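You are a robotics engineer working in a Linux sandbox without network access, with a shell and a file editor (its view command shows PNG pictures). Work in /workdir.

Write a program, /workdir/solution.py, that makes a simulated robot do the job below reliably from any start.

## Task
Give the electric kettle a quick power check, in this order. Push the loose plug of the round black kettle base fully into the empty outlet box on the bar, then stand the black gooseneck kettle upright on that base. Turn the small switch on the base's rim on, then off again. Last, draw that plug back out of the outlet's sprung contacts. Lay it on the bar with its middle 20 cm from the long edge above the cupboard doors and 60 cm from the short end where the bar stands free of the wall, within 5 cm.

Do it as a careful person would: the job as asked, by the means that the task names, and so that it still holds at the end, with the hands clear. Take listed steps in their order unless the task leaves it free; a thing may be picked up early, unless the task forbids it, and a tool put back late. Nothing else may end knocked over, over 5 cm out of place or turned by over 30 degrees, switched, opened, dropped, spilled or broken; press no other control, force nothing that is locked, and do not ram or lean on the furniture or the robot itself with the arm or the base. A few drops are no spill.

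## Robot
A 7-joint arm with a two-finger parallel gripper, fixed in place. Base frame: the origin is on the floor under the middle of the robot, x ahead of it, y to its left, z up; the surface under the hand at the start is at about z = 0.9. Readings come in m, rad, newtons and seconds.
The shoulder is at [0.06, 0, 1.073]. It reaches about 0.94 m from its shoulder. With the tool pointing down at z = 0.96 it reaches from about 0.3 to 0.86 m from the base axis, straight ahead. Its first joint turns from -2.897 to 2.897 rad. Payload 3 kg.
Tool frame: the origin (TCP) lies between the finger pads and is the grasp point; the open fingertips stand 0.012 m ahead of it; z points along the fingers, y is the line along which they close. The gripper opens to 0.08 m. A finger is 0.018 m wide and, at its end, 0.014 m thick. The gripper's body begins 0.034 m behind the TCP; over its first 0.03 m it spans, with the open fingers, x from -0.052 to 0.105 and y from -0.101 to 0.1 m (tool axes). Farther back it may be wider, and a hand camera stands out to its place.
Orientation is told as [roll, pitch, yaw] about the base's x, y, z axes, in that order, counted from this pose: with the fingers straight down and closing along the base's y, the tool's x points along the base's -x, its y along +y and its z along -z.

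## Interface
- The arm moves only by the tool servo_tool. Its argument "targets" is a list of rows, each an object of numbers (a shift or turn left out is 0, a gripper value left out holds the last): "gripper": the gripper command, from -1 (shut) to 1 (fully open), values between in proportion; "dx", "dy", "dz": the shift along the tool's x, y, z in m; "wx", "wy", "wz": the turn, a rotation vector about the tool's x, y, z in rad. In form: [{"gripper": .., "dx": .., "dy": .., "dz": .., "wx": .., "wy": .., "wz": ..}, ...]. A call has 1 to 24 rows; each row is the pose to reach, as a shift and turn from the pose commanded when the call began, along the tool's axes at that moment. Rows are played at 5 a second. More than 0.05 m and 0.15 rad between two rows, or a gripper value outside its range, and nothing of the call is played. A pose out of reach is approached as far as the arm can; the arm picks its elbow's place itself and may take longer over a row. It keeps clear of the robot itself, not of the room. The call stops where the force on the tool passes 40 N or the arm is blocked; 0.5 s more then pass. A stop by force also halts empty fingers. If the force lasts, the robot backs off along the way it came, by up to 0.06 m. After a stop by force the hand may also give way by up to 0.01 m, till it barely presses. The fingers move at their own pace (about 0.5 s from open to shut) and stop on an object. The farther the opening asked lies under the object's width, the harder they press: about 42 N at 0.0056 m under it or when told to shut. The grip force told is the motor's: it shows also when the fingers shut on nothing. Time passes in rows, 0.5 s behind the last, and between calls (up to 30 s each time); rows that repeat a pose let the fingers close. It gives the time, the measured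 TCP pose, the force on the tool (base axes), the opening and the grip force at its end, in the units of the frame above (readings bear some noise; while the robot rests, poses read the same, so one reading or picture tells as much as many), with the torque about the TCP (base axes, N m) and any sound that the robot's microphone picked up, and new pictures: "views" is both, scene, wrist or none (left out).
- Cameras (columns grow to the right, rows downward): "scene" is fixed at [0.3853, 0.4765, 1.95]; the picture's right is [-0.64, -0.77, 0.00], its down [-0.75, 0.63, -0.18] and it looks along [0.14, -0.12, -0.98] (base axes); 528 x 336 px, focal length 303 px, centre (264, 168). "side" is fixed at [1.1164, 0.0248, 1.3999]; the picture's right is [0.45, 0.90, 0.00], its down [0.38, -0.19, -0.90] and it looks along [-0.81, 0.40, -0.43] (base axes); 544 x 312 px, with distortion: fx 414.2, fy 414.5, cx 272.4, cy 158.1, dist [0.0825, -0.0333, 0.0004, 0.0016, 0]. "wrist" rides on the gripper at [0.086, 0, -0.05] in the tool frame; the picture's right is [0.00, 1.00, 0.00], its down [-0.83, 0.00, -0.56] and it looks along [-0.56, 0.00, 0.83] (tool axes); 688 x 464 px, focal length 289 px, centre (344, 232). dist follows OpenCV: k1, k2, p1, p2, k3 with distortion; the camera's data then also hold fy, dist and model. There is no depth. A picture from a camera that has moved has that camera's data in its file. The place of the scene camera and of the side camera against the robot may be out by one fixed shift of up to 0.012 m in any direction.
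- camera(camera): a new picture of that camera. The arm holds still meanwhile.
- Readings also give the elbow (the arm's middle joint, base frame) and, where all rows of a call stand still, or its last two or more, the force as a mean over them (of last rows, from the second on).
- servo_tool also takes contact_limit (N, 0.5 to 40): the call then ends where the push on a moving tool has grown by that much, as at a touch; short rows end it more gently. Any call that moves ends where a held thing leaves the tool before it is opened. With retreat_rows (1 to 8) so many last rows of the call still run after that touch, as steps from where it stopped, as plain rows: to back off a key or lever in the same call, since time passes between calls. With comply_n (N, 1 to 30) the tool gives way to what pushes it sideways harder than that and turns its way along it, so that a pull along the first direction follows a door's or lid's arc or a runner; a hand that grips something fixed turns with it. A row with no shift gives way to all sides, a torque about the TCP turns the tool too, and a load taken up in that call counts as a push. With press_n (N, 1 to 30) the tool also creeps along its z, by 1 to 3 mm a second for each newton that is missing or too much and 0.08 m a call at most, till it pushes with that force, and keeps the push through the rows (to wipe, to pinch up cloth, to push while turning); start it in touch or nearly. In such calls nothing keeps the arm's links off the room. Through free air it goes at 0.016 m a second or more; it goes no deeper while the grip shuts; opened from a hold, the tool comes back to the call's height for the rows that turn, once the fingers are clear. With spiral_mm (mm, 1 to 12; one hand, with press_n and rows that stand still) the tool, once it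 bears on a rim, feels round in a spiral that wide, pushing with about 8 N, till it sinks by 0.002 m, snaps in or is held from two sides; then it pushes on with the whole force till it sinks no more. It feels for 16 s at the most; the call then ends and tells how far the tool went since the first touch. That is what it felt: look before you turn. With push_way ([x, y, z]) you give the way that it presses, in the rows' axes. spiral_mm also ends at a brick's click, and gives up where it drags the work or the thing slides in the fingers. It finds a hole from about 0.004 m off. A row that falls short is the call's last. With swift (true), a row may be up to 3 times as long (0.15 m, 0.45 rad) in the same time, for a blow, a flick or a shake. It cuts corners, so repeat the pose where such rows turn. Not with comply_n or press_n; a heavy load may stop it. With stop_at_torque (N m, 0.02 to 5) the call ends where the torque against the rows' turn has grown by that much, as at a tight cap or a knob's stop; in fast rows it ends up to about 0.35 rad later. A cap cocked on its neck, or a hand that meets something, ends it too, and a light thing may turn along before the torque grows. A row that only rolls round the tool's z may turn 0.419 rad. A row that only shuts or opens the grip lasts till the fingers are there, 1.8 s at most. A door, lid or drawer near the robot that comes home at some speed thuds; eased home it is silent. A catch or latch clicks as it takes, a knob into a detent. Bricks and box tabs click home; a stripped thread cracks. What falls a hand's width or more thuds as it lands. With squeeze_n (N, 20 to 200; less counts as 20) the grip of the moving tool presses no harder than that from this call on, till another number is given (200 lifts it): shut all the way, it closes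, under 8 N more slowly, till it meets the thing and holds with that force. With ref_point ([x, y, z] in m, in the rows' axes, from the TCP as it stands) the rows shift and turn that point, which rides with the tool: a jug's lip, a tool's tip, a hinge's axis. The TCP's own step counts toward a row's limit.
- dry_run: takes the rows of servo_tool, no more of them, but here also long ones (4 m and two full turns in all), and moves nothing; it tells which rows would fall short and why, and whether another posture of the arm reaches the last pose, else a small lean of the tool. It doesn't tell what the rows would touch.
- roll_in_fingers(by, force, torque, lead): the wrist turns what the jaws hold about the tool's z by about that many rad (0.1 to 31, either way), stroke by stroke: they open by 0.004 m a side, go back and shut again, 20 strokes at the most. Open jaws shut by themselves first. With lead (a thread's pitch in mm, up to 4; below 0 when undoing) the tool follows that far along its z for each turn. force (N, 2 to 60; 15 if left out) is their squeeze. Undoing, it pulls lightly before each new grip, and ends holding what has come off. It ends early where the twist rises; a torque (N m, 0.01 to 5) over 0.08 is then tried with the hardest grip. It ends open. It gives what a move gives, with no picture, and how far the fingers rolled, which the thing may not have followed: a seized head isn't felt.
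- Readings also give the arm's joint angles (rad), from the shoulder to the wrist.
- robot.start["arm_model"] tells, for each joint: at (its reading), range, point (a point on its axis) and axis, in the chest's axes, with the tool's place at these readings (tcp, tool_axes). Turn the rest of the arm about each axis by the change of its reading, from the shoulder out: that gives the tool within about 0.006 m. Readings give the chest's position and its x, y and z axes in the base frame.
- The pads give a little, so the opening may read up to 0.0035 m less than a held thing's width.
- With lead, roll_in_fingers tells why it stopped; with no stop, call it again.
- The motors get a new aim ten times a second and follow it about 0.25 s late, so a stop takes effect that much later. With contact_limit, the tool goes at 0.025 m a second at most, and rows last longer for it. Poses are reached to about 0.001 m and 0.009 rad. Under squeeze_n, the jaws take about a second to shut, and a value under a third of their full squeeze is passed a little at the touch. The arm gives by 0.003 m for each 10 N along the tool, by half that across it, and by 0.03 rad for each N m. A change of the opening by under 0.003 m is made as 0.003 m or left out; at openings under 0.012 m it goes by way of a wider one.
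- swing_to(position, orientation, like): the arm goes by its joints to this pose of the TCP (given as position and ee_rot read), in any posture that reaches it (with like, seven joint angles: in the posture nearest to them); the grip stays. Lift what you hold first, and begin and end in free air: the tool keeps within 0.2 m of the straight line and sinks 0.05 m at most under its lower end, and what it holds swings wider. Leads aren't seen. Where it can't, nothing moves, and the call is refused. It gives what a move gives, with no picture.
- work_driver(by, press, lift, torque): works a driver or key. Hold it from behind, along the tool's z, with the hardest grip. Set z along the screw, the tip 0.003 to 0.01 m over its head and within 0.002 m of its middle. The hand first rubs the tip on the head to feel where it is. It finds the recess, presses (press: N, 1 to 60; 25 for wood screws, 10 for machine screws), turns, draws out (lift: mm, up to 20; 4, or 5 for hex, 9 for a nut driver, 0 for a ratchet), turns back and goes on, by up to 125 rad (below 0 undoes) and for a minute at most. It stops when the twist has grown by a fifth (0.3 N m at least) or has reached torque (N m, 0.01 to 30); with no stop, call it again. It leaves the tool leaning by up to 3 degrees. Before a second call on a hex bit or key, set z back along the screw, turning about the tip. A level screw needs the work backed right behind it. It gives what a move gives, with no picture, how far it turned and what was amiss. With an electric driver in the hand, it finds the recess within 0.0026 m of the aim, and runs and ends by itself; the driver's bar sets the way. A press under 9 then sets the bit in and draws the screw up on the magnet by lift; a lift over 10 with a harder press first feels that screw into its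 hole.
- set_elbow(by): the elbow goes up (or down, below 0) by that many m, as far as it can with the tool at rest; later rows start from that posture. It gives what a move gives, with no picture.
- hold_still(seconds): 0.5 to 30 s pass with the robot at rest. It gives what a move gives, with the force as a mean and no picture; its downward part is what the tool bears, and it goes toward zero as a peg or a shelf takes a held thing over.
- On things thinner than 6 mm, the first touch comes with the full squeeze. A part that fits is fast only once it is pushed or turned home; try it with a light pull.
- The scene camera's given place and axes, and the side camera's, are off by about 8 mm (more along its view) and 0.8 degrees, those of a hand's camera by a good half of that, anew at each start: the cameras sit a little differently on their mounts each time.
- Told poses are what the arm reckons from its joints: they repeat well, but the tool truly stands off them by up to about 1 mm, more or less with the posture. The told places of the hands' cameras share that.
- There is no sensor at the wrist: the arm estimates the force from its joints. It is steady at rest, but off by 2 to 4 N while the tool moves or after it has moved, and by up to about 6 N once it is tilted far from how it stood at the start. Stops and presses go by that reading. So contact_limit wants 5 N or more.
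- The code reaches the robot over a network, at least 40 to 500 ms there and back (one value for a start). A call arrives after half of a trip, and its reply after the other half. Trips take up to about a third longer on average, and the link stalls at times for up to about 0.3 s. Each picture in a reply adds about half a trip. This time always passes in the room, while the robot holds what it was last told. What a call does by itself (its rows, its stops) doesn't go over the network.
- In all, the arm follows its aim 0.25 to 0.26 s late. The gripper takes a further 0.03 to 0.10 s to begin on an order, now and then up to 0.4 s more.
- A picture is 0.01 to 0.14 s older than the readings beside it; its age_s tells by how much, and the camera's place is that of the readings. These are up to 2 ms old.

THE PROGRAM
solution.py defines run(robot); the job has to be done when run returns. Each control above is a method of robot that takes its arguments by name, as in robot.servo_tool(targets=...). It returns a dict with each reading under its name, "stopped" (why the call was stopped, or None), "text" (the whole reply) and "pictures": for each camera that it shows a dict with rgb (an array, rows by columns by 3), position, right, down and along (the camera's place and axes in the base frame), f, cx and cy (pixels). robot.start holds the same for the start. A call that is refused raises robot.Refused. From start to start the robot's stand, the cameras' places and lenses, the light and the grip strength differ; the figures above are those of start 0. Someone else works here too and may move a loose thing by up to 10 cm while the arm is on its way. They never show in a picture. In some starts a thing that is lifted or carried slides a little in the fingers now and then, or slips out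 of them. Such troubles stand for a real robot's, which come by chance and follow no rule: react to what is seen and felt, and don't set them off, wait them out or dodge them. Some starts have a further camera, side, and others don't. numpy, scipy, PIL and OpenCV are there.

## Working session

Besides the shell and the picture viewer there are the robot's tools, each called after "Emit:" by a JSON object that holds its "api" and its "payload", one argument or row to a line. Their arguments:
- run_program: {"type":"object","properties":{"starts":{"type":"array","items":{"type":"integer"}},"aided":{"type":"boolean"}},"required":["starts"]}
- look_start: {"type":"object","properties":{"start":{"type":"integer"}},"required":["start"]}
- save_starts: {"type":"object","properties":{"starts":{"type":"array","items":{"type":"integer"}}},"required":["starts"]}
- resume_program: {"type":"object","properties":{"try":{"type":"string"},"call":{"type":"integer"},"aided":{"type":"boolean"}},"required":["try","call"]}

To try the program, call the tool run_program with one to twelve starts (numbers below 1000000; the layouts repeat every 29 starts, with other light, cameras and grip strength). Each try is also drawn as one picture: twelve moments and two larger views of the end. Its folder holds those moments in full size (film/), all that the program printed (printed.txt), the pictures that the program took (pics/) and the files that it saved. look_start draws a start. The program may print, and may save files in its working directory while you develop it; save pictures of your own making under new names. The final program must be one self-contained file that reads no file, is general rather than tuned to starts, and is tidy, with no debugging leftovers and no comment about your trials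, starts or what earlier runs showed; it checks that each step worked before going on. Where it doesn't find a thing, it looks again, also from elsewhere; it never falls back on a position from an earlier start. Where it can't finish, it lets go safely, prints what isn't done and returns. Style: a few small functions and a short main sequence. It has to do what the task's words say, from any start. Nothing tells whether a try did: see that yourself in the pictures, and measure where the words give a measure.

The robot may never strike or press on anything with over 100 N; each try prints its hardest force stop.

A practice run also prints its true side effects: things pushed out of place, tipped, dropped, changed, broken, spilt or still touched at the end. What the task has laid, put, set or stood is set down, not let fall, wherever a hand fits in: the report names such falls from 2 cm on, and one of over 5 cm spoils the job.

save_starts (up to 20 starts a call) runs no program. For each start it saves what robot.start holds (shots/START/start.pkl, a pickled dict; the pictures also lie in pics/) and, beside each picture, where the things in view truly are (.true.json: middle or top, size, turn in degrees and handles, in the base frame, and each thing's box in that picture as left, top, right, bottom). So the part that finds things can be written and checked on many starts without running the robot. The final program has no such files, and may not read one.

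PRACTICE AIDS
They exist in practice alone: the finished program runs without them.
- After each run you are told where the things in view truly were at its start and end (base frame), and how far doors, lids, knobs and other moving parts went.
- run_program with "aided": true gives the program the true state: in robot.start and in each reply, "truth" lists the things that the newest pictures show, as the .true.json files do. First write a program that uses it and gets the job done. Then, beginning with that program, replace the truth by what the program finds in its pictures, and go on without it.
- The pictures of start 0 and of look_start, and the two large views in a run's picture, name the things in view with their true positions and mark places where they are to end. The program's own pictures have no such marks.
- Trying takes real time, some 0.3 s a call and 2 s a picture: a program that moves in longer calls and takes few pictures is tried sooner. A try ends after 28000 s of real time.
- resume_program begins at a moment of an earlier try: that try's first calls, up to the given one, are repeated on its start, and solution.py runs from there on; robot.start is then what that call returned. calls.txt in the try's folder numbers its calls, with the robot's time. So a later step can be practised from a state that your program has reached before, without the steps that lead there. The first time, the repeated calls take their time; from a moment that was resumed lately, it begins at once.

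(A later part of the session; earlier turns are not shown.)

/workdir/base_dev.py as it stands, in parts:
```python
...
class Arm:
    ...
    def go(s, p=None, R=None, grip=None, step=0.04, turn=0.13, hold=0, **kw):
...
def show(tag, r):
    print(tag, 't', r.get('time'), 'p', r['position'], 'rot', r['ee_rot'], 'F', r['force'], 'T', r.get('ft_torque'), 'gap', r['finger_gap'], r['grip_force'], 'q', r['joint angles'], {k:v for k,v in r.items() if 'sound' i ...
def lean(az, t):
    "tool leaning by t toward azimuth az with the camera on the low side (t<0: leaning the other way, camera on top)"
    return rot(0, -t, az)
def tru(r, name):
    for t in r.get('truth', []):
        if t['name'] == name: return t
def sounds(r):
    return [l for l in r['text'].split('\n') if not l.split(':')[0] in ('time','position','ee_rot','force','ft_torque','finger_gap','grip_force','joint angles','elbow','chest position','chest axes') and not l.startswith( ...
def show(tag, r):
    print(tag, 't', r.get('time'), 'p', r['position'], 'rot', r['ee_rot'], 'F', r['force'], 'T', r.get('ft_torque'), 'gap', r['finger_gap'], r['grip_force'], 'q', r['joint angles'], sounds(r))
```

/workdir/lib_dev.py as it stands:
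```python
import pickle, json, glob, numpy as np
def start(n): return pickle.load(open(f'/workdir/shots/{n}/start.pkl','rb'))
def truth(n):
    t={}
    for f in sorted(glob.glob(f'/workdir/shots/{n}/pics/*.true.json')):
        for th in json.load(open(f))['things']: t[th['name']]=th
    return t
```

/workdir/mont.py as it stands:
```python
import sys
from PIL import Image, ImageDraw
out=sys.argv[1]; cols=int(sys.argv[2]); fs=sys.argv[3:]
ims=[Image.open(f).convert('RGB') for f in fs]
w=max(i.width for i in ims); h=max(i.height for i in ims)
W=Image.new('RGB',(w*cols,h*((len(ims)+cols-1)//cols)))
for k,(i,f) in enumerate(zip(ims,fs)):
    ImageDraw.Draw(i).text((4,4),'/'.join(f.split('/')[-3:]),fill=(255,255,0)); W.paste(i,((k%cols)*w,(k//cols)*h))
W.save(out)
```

View /tmp/a.png

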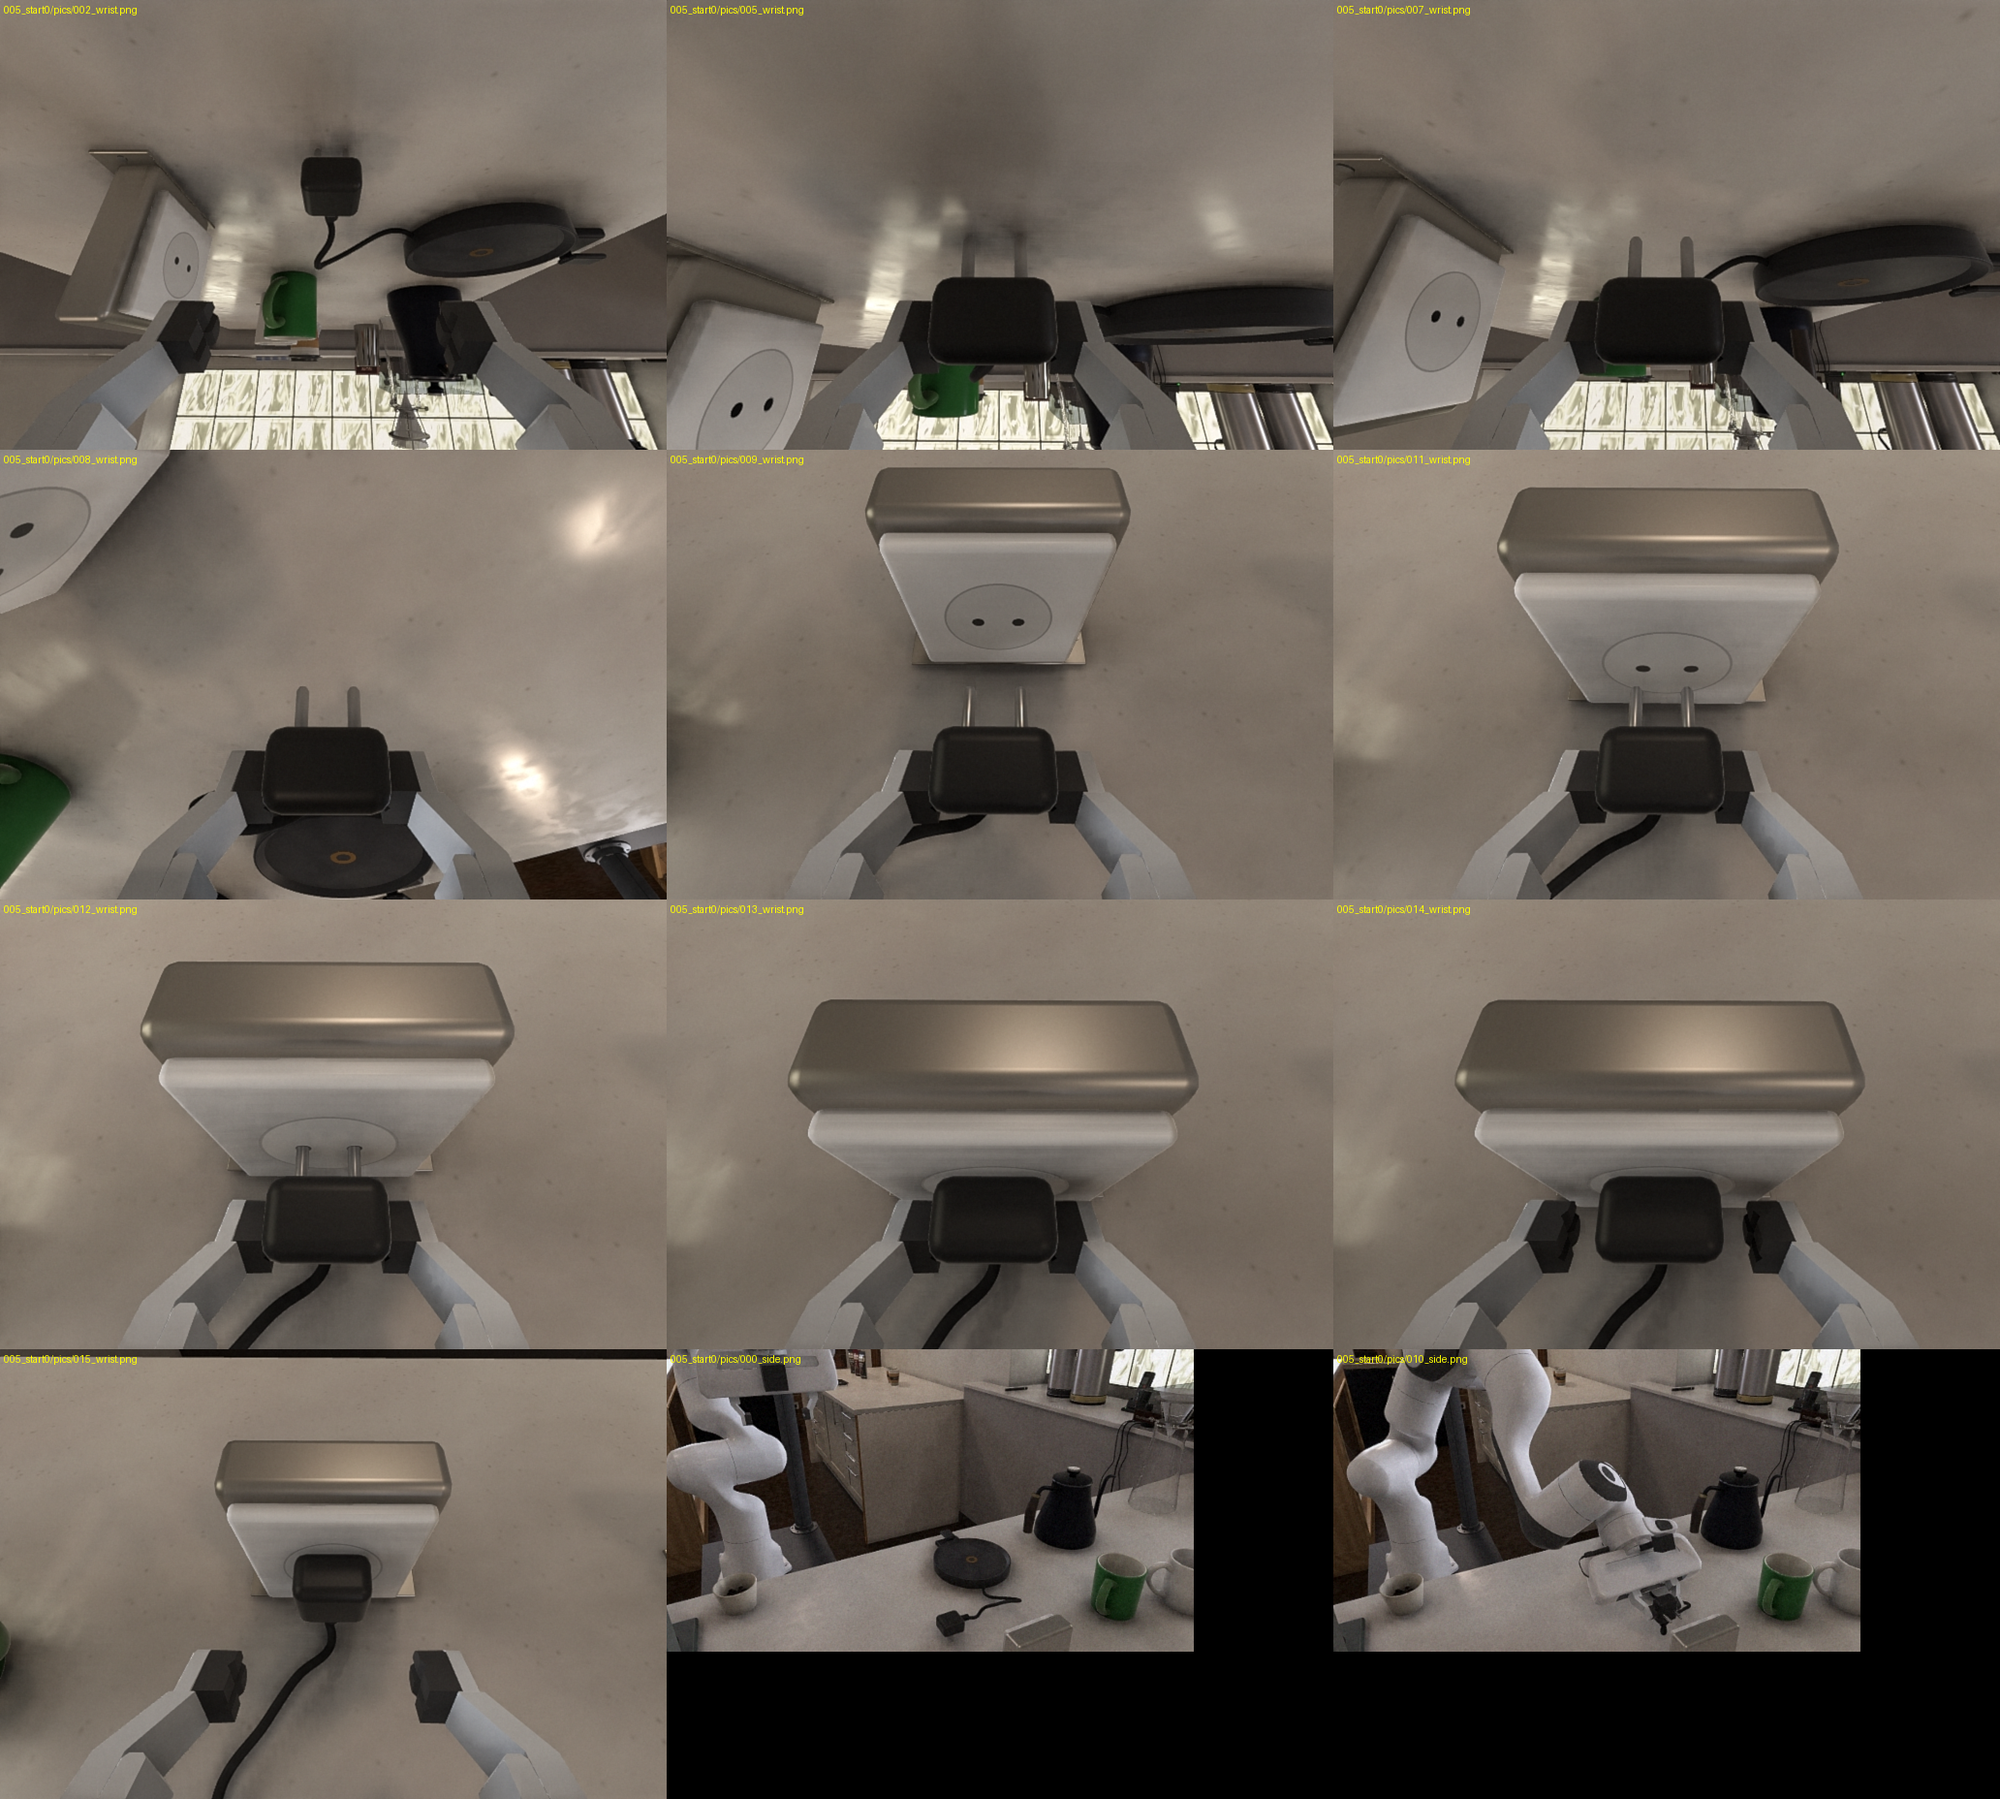

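```bash
cd /workdir; cat >> lib_dev.py <<'E'
import cv2
def pic(path):
    d=json.load(open(path[:-4]+'.json')); d={k:(np.array(v) if isinstance(v,list) else v) for k,v in d.items()}
    d['rgb']=cv2.imread(path)[:,:,::-1].copy(); return d
E
cat > cal0.py <<'E'
from lib_dev import *
from scipy.spatial.transform import Rotation as Rot
from scipy.optimize import least_squares
np.set_printoptions(precision=4,suppress=True,linewidth=200)
def cam(p,c):
    R=np.c_[p['right'],p['down'],p['along']]; return p['position']+R@c[:3], R@Rot.from_rotvec(c[3:6]).as_matrix()
def proj(p,c,X):
    t,R=cam(p,c); v=(np.atleast_2d(X)-t)@R; return v[:,:2]/v[:,2:]*p['f']+[p['cx'],p['cy']]
def hit(p,c,uv,ax,val):
    t,R=cam(p,c); d=R@np.array([(uv[0]-p['cx'])/p['f'],(uv[1]-p['cy'])/p['f'],1]); return t+d*(val-t[ax])/d[ax]
if __name__=='__main__':
  obs=[]
  H=[np.array([0.765,0.3305,0.962]),np.array([0.765,0.3495,0.962])]
  for f in ['004_start0/pics/%03d'%i for i in (1,2,3,5,12,14,24,26)]+['005_start0/pics/%03d'%i for i in (2,5,7,9,11)]:
    p=pic(f'runs/{f}_wrist.png'); g=p['rgb'].astype(np.float32).mean(2)
    bh=cv2.morphologyEx(g,cv2.MORPH_BLACKHAT,np.ones((19,19)))/cv2.morphologyEx(g,cv2.MORPH_CLOSE,np.ones((19,19)))
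    n,lab,st,ce=cv2.connectedComponentsWithStats((bh>0.35).astype(np.uint8))
    uv=proj(p,np.zeros(6),np.array(H)); best=None
    for i in range(1,n):
        for j in range(1,n):
            if i==j: continue
            e=np.linalg.norm(ce[j]-ce[i]-(uv[1]-uv[0]))*4+np.linalg.norm(ce[i]-uv[0])
            if best is None or e<best[0]: best=(e,i,j)
    print(f,best[0].round(1),ce[list(best[1:])].ravel(),uv.ravel())
    if best[0]<30:
        pts=[]
        for i in best[1:]:
            m=cv2.dilate((lab==i).astype(np.uint8),np.ones((3,3)))*np.clip(bh-0.15,0,1); M=cv2.moments(m); pts.append([M['m10']/M['m00']+.5,M['m01']/M['m00']+.5])
        obs.append((p,np.array(pts)))
  def res(x): return np.concatenate([(proj(p,x[:6],x[6:].reshape(2,3))-uv).ravel() for p,uv in obs])
  s=least_squares(res,np.r_[np.zeros(6),H[0],H[1]],loss='soft_l1'); print(s.x); print(s.fun.reshape(-1,4).round(2)); np.save('/tmp/c0.npy',s.x[:6])
E
python3 cal0.py
```

```text
004_start0/pics/001 4.9 [359.  329.5 369.8 329.6] [360.8581 331.7605 371.1687 331.7348]
004_start0/pics/002 8.3 [399.7333 317.0333 422.1071 317.0714] [403.4186 323.8527 425.8805 323.7757]
004_start0/pics/003 14.4 [427.6932 458.8864 461.5843 458.9888] [434.4274 470.566  468.3712 470.4484]
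004_start0/pics/005 10.8 [409.5714 353.625  436.4035 353.6667] [415.0388 361.9514 441.7443 361.8163]
004_start0/pics/012 16.4 [316.8704 305.9259 354.9459 306.0541] [324.238  319.6055 362.4519 319.5606]
004_start0/pics/014 5.6 [271.4667 448.6667 285.5625 448.75  ] [274.8315 452.1841 288.8487 452.0993]
004_start0/pics/024 4.4 [157.3333 423.3333 169.3333 423.3333] [160.0122 426.2439 171.8951 426.23  ]
004_start0/pics/026 4.6 [166.875 288.875 177.5   289.   ] [169.5182 291.5807 180.0712 291.5085]
005_start0/pics/002 12.5 [182.     268.5    194.3333 276.7143] [183.6241 276.9154 195.9042 284.1504]
005_start0/pics/005 24.7 [ 71.8029 422.5547 104.6105 416.7895] [ 76.5348 437.6957 108.9068 429.7705]
005_start0/pics/007 20.4 [105.3511 326.0106 130.7385 331.3231] [108.1597 339.1029 133.5826 342.6666]
005_start0/pics/009 11.1 [362.4557 177.6329 321.0886 177.6076] [364.371  186.5191 322.5372 186.6984]
005_start0/pics/011 15.1 [368.8025 225.7407 319.1538 225.4872] [371.3011 237.618  320.932  237.5466]
[ 0.0022  0.0063 -0.0009  0.0074 -0.0017 -0.0008  0.764   0.3291  0.9613  0.764   0.348   0.9614]
[[-0.41 -0.2  -0.43 -0.2 ]
 [-0.69 -0.36 -0.68 -0.37]
 [ 0.11  0.2   0.13  0.16]
 [ 0.37 -0.08  0.28 -0.08]
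 [-0.01  0.73 -0.04  0.76]
 [ 0.26  0.27  0.23  0.28]
 [-0.13  0.17 -0.18  0.16]
 [ 0.46  0.15  0.49  0.13]
 [-0.33 -0.47 -0.35 -0.44]
 [ 0.52  0.06  0.37  0.03]
 [-0.23 -0.53 -0.22 -0.53]
 [-0.04 -0.14 -0.07 -0.1 ]
 [ 0.08  0.1  -0.04  0.18]]
```

```bash
cd /workdir; cat > rect.py <<'E'
from cal0 import *
def ortho(p,c,origin,ex,ey,w,h,s,gain=2.0,grid=0.01):
    "picture resampled on a plane; s px per m"
    u,v=np.meshgrid(np.arange(int(w*s))/s,np.arange(int(h*s))/s)
    X=np.array(origin)+u[...,None]*np.array(ex)+v[...,None]*np.array(ey)
    uv=(proj(p,c,X.reshape(-1,3))-.5).reshape(*u.shape,2).astype(np.float32)
    im=cv2.remap(p['rgb'],uv[...,0],uv[...,1],cv2.INTER_CUBIC); im=(255*np.clip(im/255*gain,0,1)**0.7).astype(np.uint8)
    o=im.copy()
    for k in range(int(w/grid)+1):
        x=int(k*grid*s); cv2.line(o,(x,0),(x,im.shape[0]),(0,255,255),1)
        if k%2==0: cv2.putText(im,'%.2f'%(np.dot(origin,np.abs(ex))+k*grid*sum(ex)),(x,12),0,0.4,(255,0,0))
    for k in range(int(h/grid)+1):
        y=int(k*grid*s); cv2.line(o,(0,y),(im.shape[1],y),(0,255,255),1)
        if k%2==0: cv2.putText(im,'%.2f'%(np.dot(origin,np.abs(ey))+k*grid*sum(ey)),(0,y),0,0.4,(255,0,0))
    return cv2.addWeighted(im,0.8,o,0.2,0)
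if __name__=='__main__':
    c=np.load('/tmp/c0.npy'); P=lambda i:pic('runs/004_start0/pics/%03d_wrist.png'%i)
    a=ortho(P(26),c,[0.469,0.56,1.1],[0,1,0],[0,0,-1],0.3,0.21,3400)
    b=ortho(P(14),c,[0.34,0.33,0.9195],[1,0,0],[0,1,0],0.24,0.19,3400)
    d=ortho(P(19),c,[0.35,0.425-0.011,0.945],[1,0,0],[0,0,-1],0.08,0.05,7000)
    e=ortho(P(16),c,[0.35,0.40,0.9275],[1,0,0],[0,1,0],0.08,0.05,7000)
    f=ortho(P(16),c,[0.35,0.39,0.912],[1,0,0],[0,1,0],0.08,0.07,5000)
    W=np.zeros((1080,1850,3),np.uint8)
    for im,(x,y) in ((a,(0,0)),(b,(1025,0)),(d,(0,720)),(e,(600,720)),(f,(1200,720))): W[y:y+im.shape[0],x:x+im.shape[1]]=im
    cv2.imwrite('/tmp/a.png',W[:,:,::-1])
E
python3 rect.py
```

```text
(no output)
```

View /tmp/a.png

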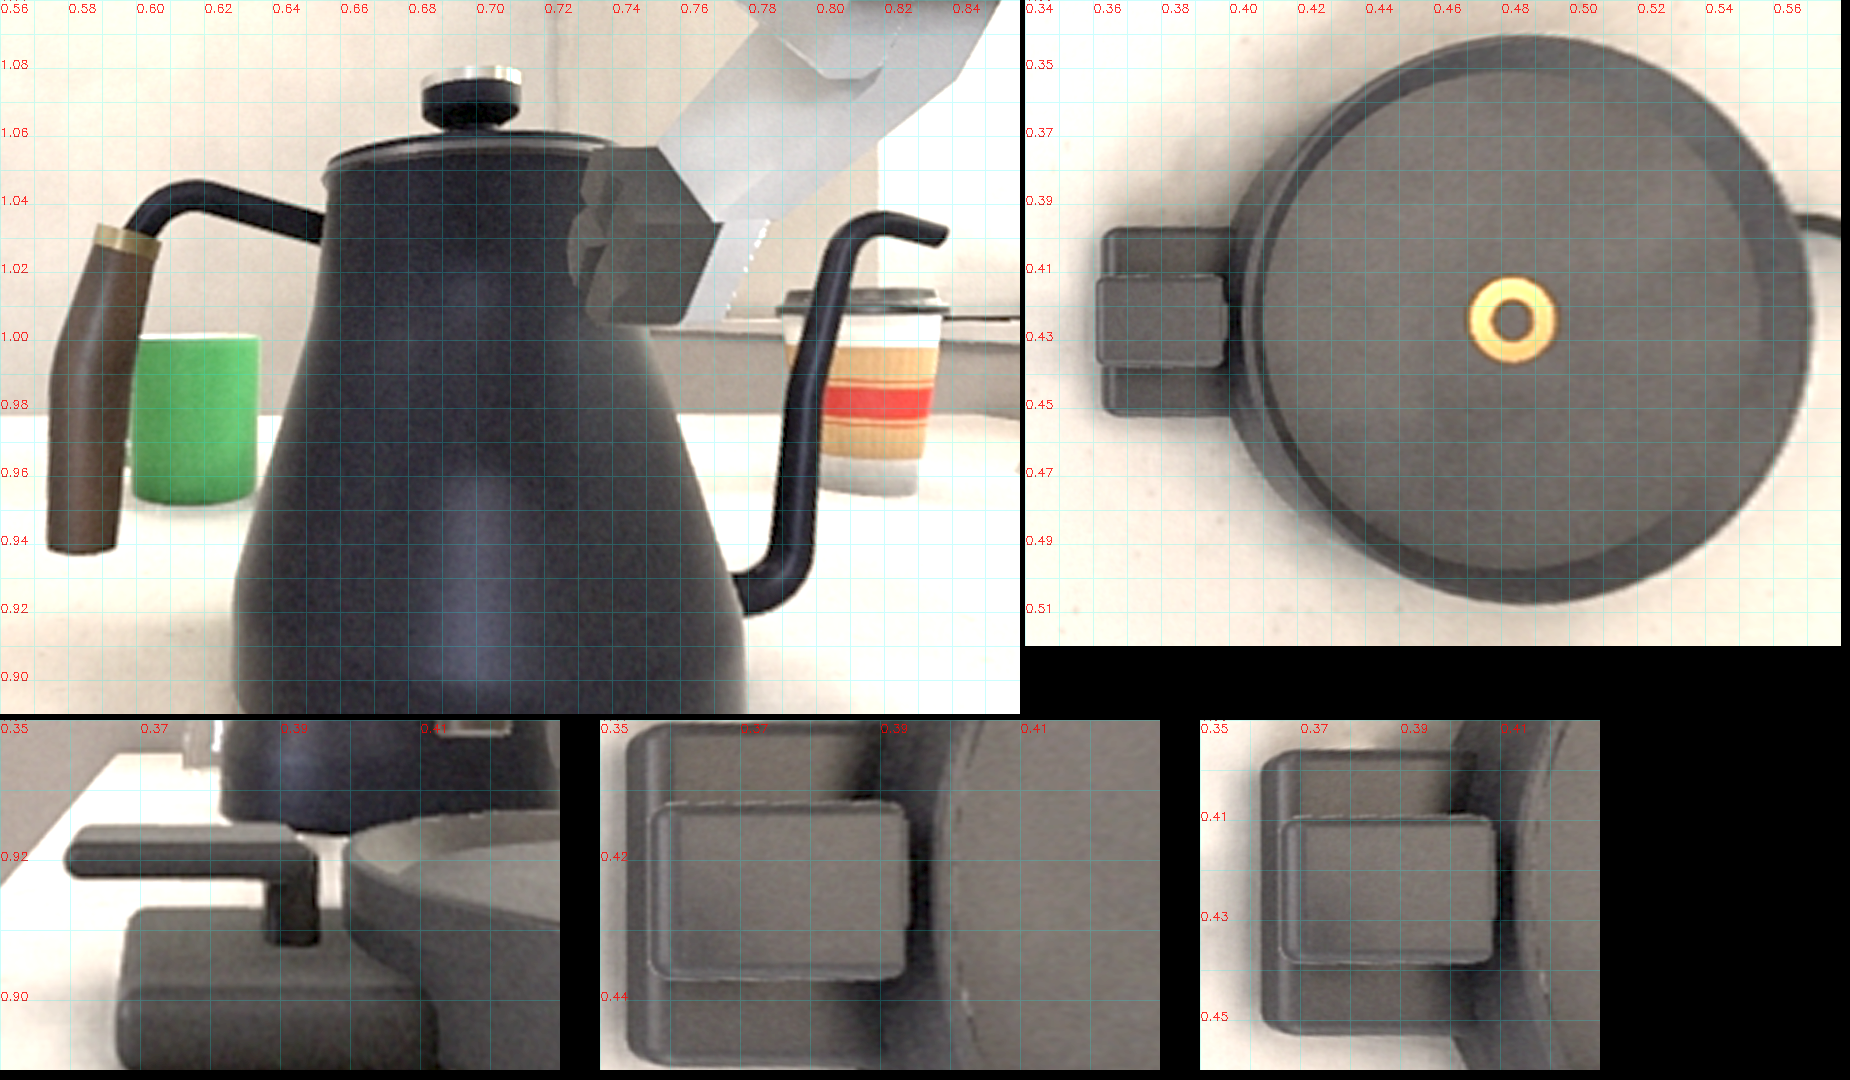

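```bash
cd /workdir; cat base_dev.py > solution.py; cat >> solution.py <<'E'
def run(robot):
    a = Arm(robot)
    def rep(tag, r):
        show(tag, r); t = tru(r, 'gooseneck kettle')
        if t: print('    kettle', t['centre'], t['yaw'], t['tilt'], t['foot_top_z'])
    k = np.array([0.47,0.70,0.9]); b = np.array([0.487,0.424,0.918])
    r = a.go([0.6,0.35,1.15], lean(np.pi*0.8,0), grip=1); rep('up', r)
    R = lean(np.pi/2, np.radians(45)); off = np.array([0,-0.109,0.1]); g = k+off
    r = a.go(g-0.12*R[:,2], R, hold=1, views='wrist'); rep('pre', r)
    r = a.go(g, step=0.02, hold=2, views='wrist'); rep('at', r)
    r = a.go(grip=-1, hold=3, views='wrist'); rep('grip', r)
    r = a.go(g+[0,0,0.015], step=0.005, hold=2, views='wrist'); rep('lift', r)
    r = a.go(g+[0,0,0.04], step=0.005, hold=2, views='wrist'); rep('lift', r); robot.camera(camera='side')
    r = robot.hold_still(seconds=5); r = a.go(hold=2, views='wrist'); rep('wait', r)
    r = a.go(b+off+[0,0,0.02], step=0.015, hold=2, views='wrist'); rep('over', r); robot.camera(camera='side')
    r = a.go(b+off+[0,0,0.0], step=0.003, hold=2, views='wrist'); rep('down', r)
    r = a.go(grip=1, hold=3, views='wrist'); rep('open', r)
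    r = a.go(a.p-0.1*R[:,2], hold=1, views='both'); rep('back', r)
E
```

```text
(no output)
```

Emit:
{"api": "resume_program", "payload": {
  "try": "runs/005_start0",
  "call": 13,
  "aided": true
}}

```text
start 0: the program ran to its end; ended at 65 s after 14 calls; force stops 0; side effects: none; picture: runs/006_start0/film.png
truly, at the start (base frame, m): kettle base plug middle [0.65, 0.28, 0.921], turned 180.0 degrees; socket middle [0.776, 0.34, 0.962], turned -90.0 degrees; gooseneck kettle middle [0.47, 0.707, 0.975], turned 90.0 degrees; kettle's base top [0.485, 0.425, 0.918], turned 90.0 degrees; kettle switch middle [0.377, 0.425, 0.925], turned to -0.0 degrees (shut 0.0, open 14.0); hopper lid middle [0.535, -0.16, 1.256], turned 90.0 degrees; grinder switch middle [0.438, -0.16, 1.102], turned to 0.0 degrees (shut 0.0, open 60.0); dosing cup middle [0.4, -0.03, 0.925], turned 90.0 degrees; burr grinder middle [0.513, -0.16, 1.074], turned 90.0 degrees; steel grounds cup middle [0.47, -0.16, 0.957], turned 90.0 degrees
truly, at the end (base frame, m): kettle base plug middle [0.762, 0.34, 0.962], turned -90.0 degrees; socket middle [0.776, 0.34, 0.962], turned -90.0 degrees; gooseneck kettle middle [0.46, 0.422, 0.975], turned 104.0 degrees; kettle's base top [0.538, 0.275, 0.918], turned 111.0 degrees; kettle switch middle [0.437, 0.237, 0.925], turned to -0.0 degrees (shut 0.0, open 14.0); kettle lid middle [0.461, 0.415, 1.059], turned 104.0 degrees; kettle base middle [0.522, 0.269, 0.912], turned 111.0 degrees; kettle base cord middle [0.686, 0.334, 0.909]; dosing cup middle [0.4, -0.03, 0.925], turned 90.0 degrees; burr grinder plug middle [0.762, 0.02, 0.962], turned -90.0 degrees; burr grinder cord middle [0.683, -0.038, 0.906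]; grinder switch middle [0.438, -0.16, 1.102], turned to 0.0 degrees (shut 0.0, open 60.0); burr grinder middle [0.513, -0.16, 1.074], turned 90.0 degrees; steel grounds cup middle [0.47, -0.16, 0.957], turned 90.0 degrees; mug middle [0.72, 0.57, 0.947], turned -70.0 degrees; hopper lid middle [0.535, -0.16, 1.256], turned 90.0 degrees
truly, parts that move: kettle switch turns from 0 (shut) to 14 (open) degrees: -0 at the start, -0 to -0 on the way, -0 at the end; grinder switch turns from 0 (shut) to 60 (open) degrees: 0 at the start, 0 to 0 on the way, 0 at the end
6] T [0.43, 0.13, -0.04] gap 0.0801 0.1 q [0.742, 0.112, 0.099, 2.063, 1.016, 0.574, -1.503] []
    kettle [0.47, 0.707, 0.975] 90.0 0 [0.9, 1.051]
at t 39.0 p [0.4701, 0.5916, 1.0006] rot [0.0, -0.783, 1.567] F [-0.4, -1.9, -0.4] T [0.23, 0.01, -0.09] gap 0.0801 0.0 q [0.841, 0.414, 0.119, 1.857, 1.107, 0.431, -1.564] ['mean force: [0.03, -1.11, -1.25]']
    kettle [0.47, 0.707, 0.975] 90.0 0 [0.9, 1.051]
grip t 41.0 p [0.4702, 0.5915, 1.0007] rot [0.0, -0.786, 1.567] F [-0.2, -1.8, -0.8] T [0.31, 0.0, -0.07] gap 0.0233 41.9 q [0.841, 0.414, 0.12, 1.857, 1.107, 0.433, -1.564] ['mean force: [-0.28, -1.83, -0.67]']
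    kettle [0.47, 0.707, 0.975] 90.0 0 [0.9, 1.051]
lift t 42.8 p [0.4709, 0.5912, 1.0169] rot [-0.002, -0.785, 1.569] F [0.9, -1.6, 0.3] T [0.28, 0.05, 0.0] gap 0.0233 42.2 q [0.845, 0.387, 0.11, 1.857, 1.072, 0.449, -1.522] ['mean force: [0.57, -1.47, -1.13]']
    kettle [0.47, 0.703, 0.975] 90.0 0 [0.9, 1.051]
lift t 45.2 p [0.471, 0.592, 1.04] rot [0.003, -0.784, 1.568] F [-0.4, 0.6, -9.8] T [0.33, 0.25, 0.0] gap 0.0233 42.0 q [0.85, 0.354, 0.096, 1.852, 1.018, 0.482, -1.459] ['mean force: [-0.2, 0.3, -9.87]']
    kettle [0.47, 0.696, 0.982] 90.0 8 [0.888, 1.076]
wait t 52.6 p [0.4711, 0.5919, 1.04] rot [0.003, -0.784, 1.568] F [-0.5, 0.4, -9.6] T [0.34, 0.25, 0.0] gap 0.0233 42.3 q [0.85, 0.354, 0.096, 1.852, 1.018, 0.482, -1.459] ['mean force: [-0.47, 0.37, -9.67]']
    kettle [0.47, 0.696, 0.983] 90.0 8 [0.888, 1.077]
over t 57.6 p [0.486, 0.3173, 1.0397] rot [-0.003, -0.784, 1.578] F [-1.3, 4.0, -5.4] T [0.13, 0.18, 0.16] gap 0.0235 41.8 q [0.55, -0.108, -0.044, 2.398, 1.105, 0.759, -1.878] ['mean force: [-1.36, 4.23, -4.47]']
    kettle [0.458, 0.422, 0.983] 103.0 9 [0.885, 1.082]
down t 60.5 p [0.4877, 0.3133, 1.021] rot [-0.017, -0.789, 1.585] F [-1.5, -5.5, 0.2] T [0.51, -0.36, 0.33] gap 0.0233 41.9 q [0.55, -0.077, -0.045, 2.41, 1.159, 0.735, -1.95] ['mean force: [-1.45, -5.31, -0.13]']
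    kettle [0.462, 0.424, 0.978] 103.0 2 [0.897, 1.058]
open t 63.5 p [0.4875, 0.3137, 1.0208] rot [-0.028, -0.785, 1.593] F [1.0, -2.3, -2.4] T [0.48, 0.17, 0.14] gap 0.0801 0.1 q [0.552, -0.079, -0.044, 2.412, 1.159, 0.728, -1.955] ['mean force: [0.68, -2.16, -2.61]']
    kettle [0.46, 0.422, 0.975] 104.0 0 [0.9, 1.051]
back t 65.1 p [0.4874, 0.2442, 1.0892] rot [0.005, -0.785, 1.569] F [0.4, -0.7, -2.4] T [0.46, 0.12, 0.08] gap 0.0801 0.1 q [0.452, -0.265, -0.122, 2.435, 0.941, 0.927, -1.817] []
    kettle [0.46, 0.422, 0.975] 104.0 0 [0.9, 1.051]
```

```bash
cd /workdir; d=runs/006_start0; ls $d/pics/*.png | xargs -n1 basename | tr '\n' ' '; f=($(ls $d/pics/*wrist.png)); s=($(ls $d/pics/*side.png)); python3 mont.py /tmp/a.png 3 ${f[@]: -9:5} ${s[@]: -2:1}
```

```text
018_scene.png 018_wrist.png 020_wrist.png 022_wrist.png 023_wrist.png 024_wrist.png 026_wrist.png 027_side.png 030_wrist.png 031_wrist.png 033_side.png 034_wrist.png 035_wrist.png 037_scene.png 037_wrist.png 
```

View /tmp/a.png

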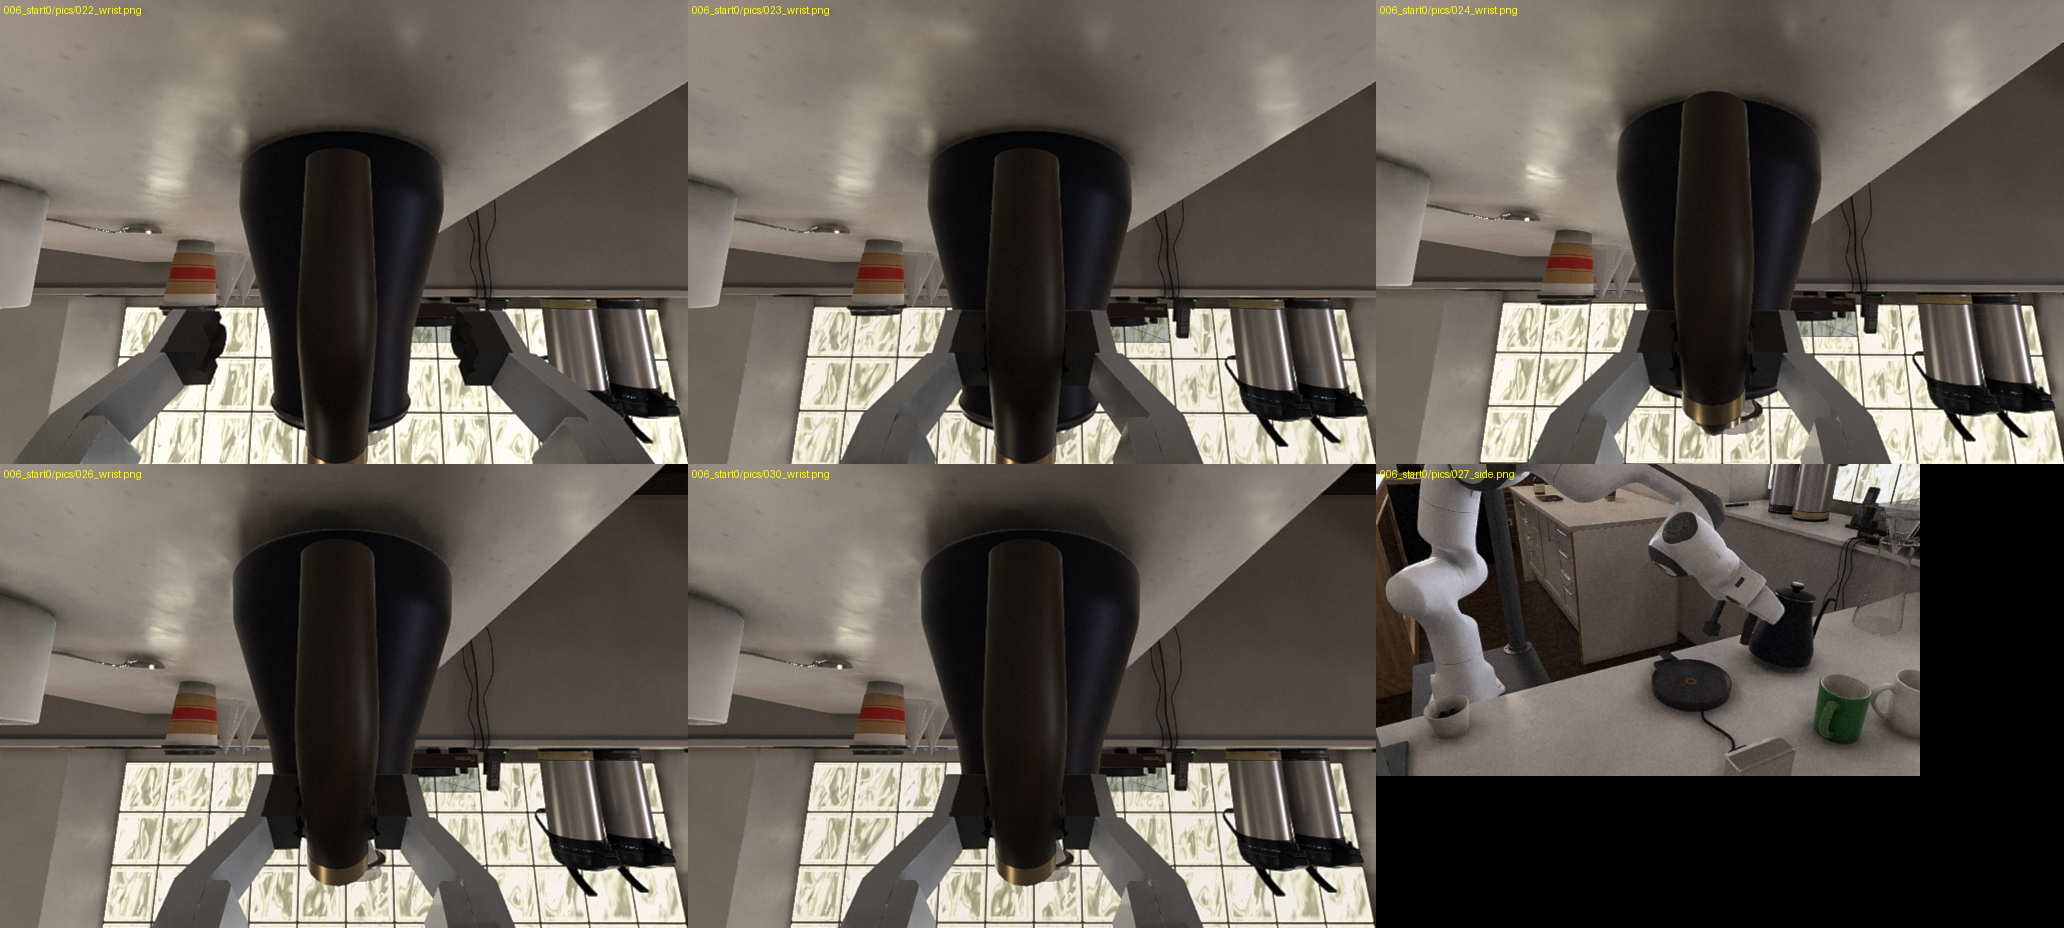

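```bash
cd /workdir; cat base_dev.py > solution.py; cat >> solution.py <<'E'
def run(robot):
    a = Arm(robot)
    def rep(tag, r):
        t = tru(r, 'gooseneck kettle')
        print(tag, r['time'], r['position'], r['ee_rot'], 'F', r['force'], 'T', r['ft_torque'], r['finger_gap'], r['grip_force'], '|', t and (t['centre'], t['yaw'], t['tilt']), [s for s in sounds(r) if 'mean' not in s])
    T = {t['name']: t for t in robot.start['truth']}
    k = np.array(T['gooseneck kettle']['centre']) - [0,0.007,0.075]
    r = a.go([0.45,0.4,1.22], lean(np.pi*0.5,0.3), grip=1, views='wrist'); rep('up', r)
    R = lean(np.pi/2, np.radians(45)); off = np.array([0,-0.109,0.1]); g = k+off
    r = a.go(g-0.12*R[:,2], R, hold=1, views='wrist'); rep('pre', r)
    k = np.array(tru(r,'gooseneck kettle')['centre']) - [0,0.007,0.075]; g = k+off
    r = a.go(g, step=0.02, hold=2); rep('at', r)
    r = a.go(grip=-1, hold=3); rep('grip', r)
    for h in (0.005,0.01,0.02,0.03,0.05,0.07,0.09):
        r = a.go(g+[0,0,h], step=0.005, hold=2, views='wrist'); rep('lift', r)
    r = robot.hold_still(seconds=5); r = a.go(hold=2, views='wrist'); rep('wait', r)
E
```

```text
(no output)
```

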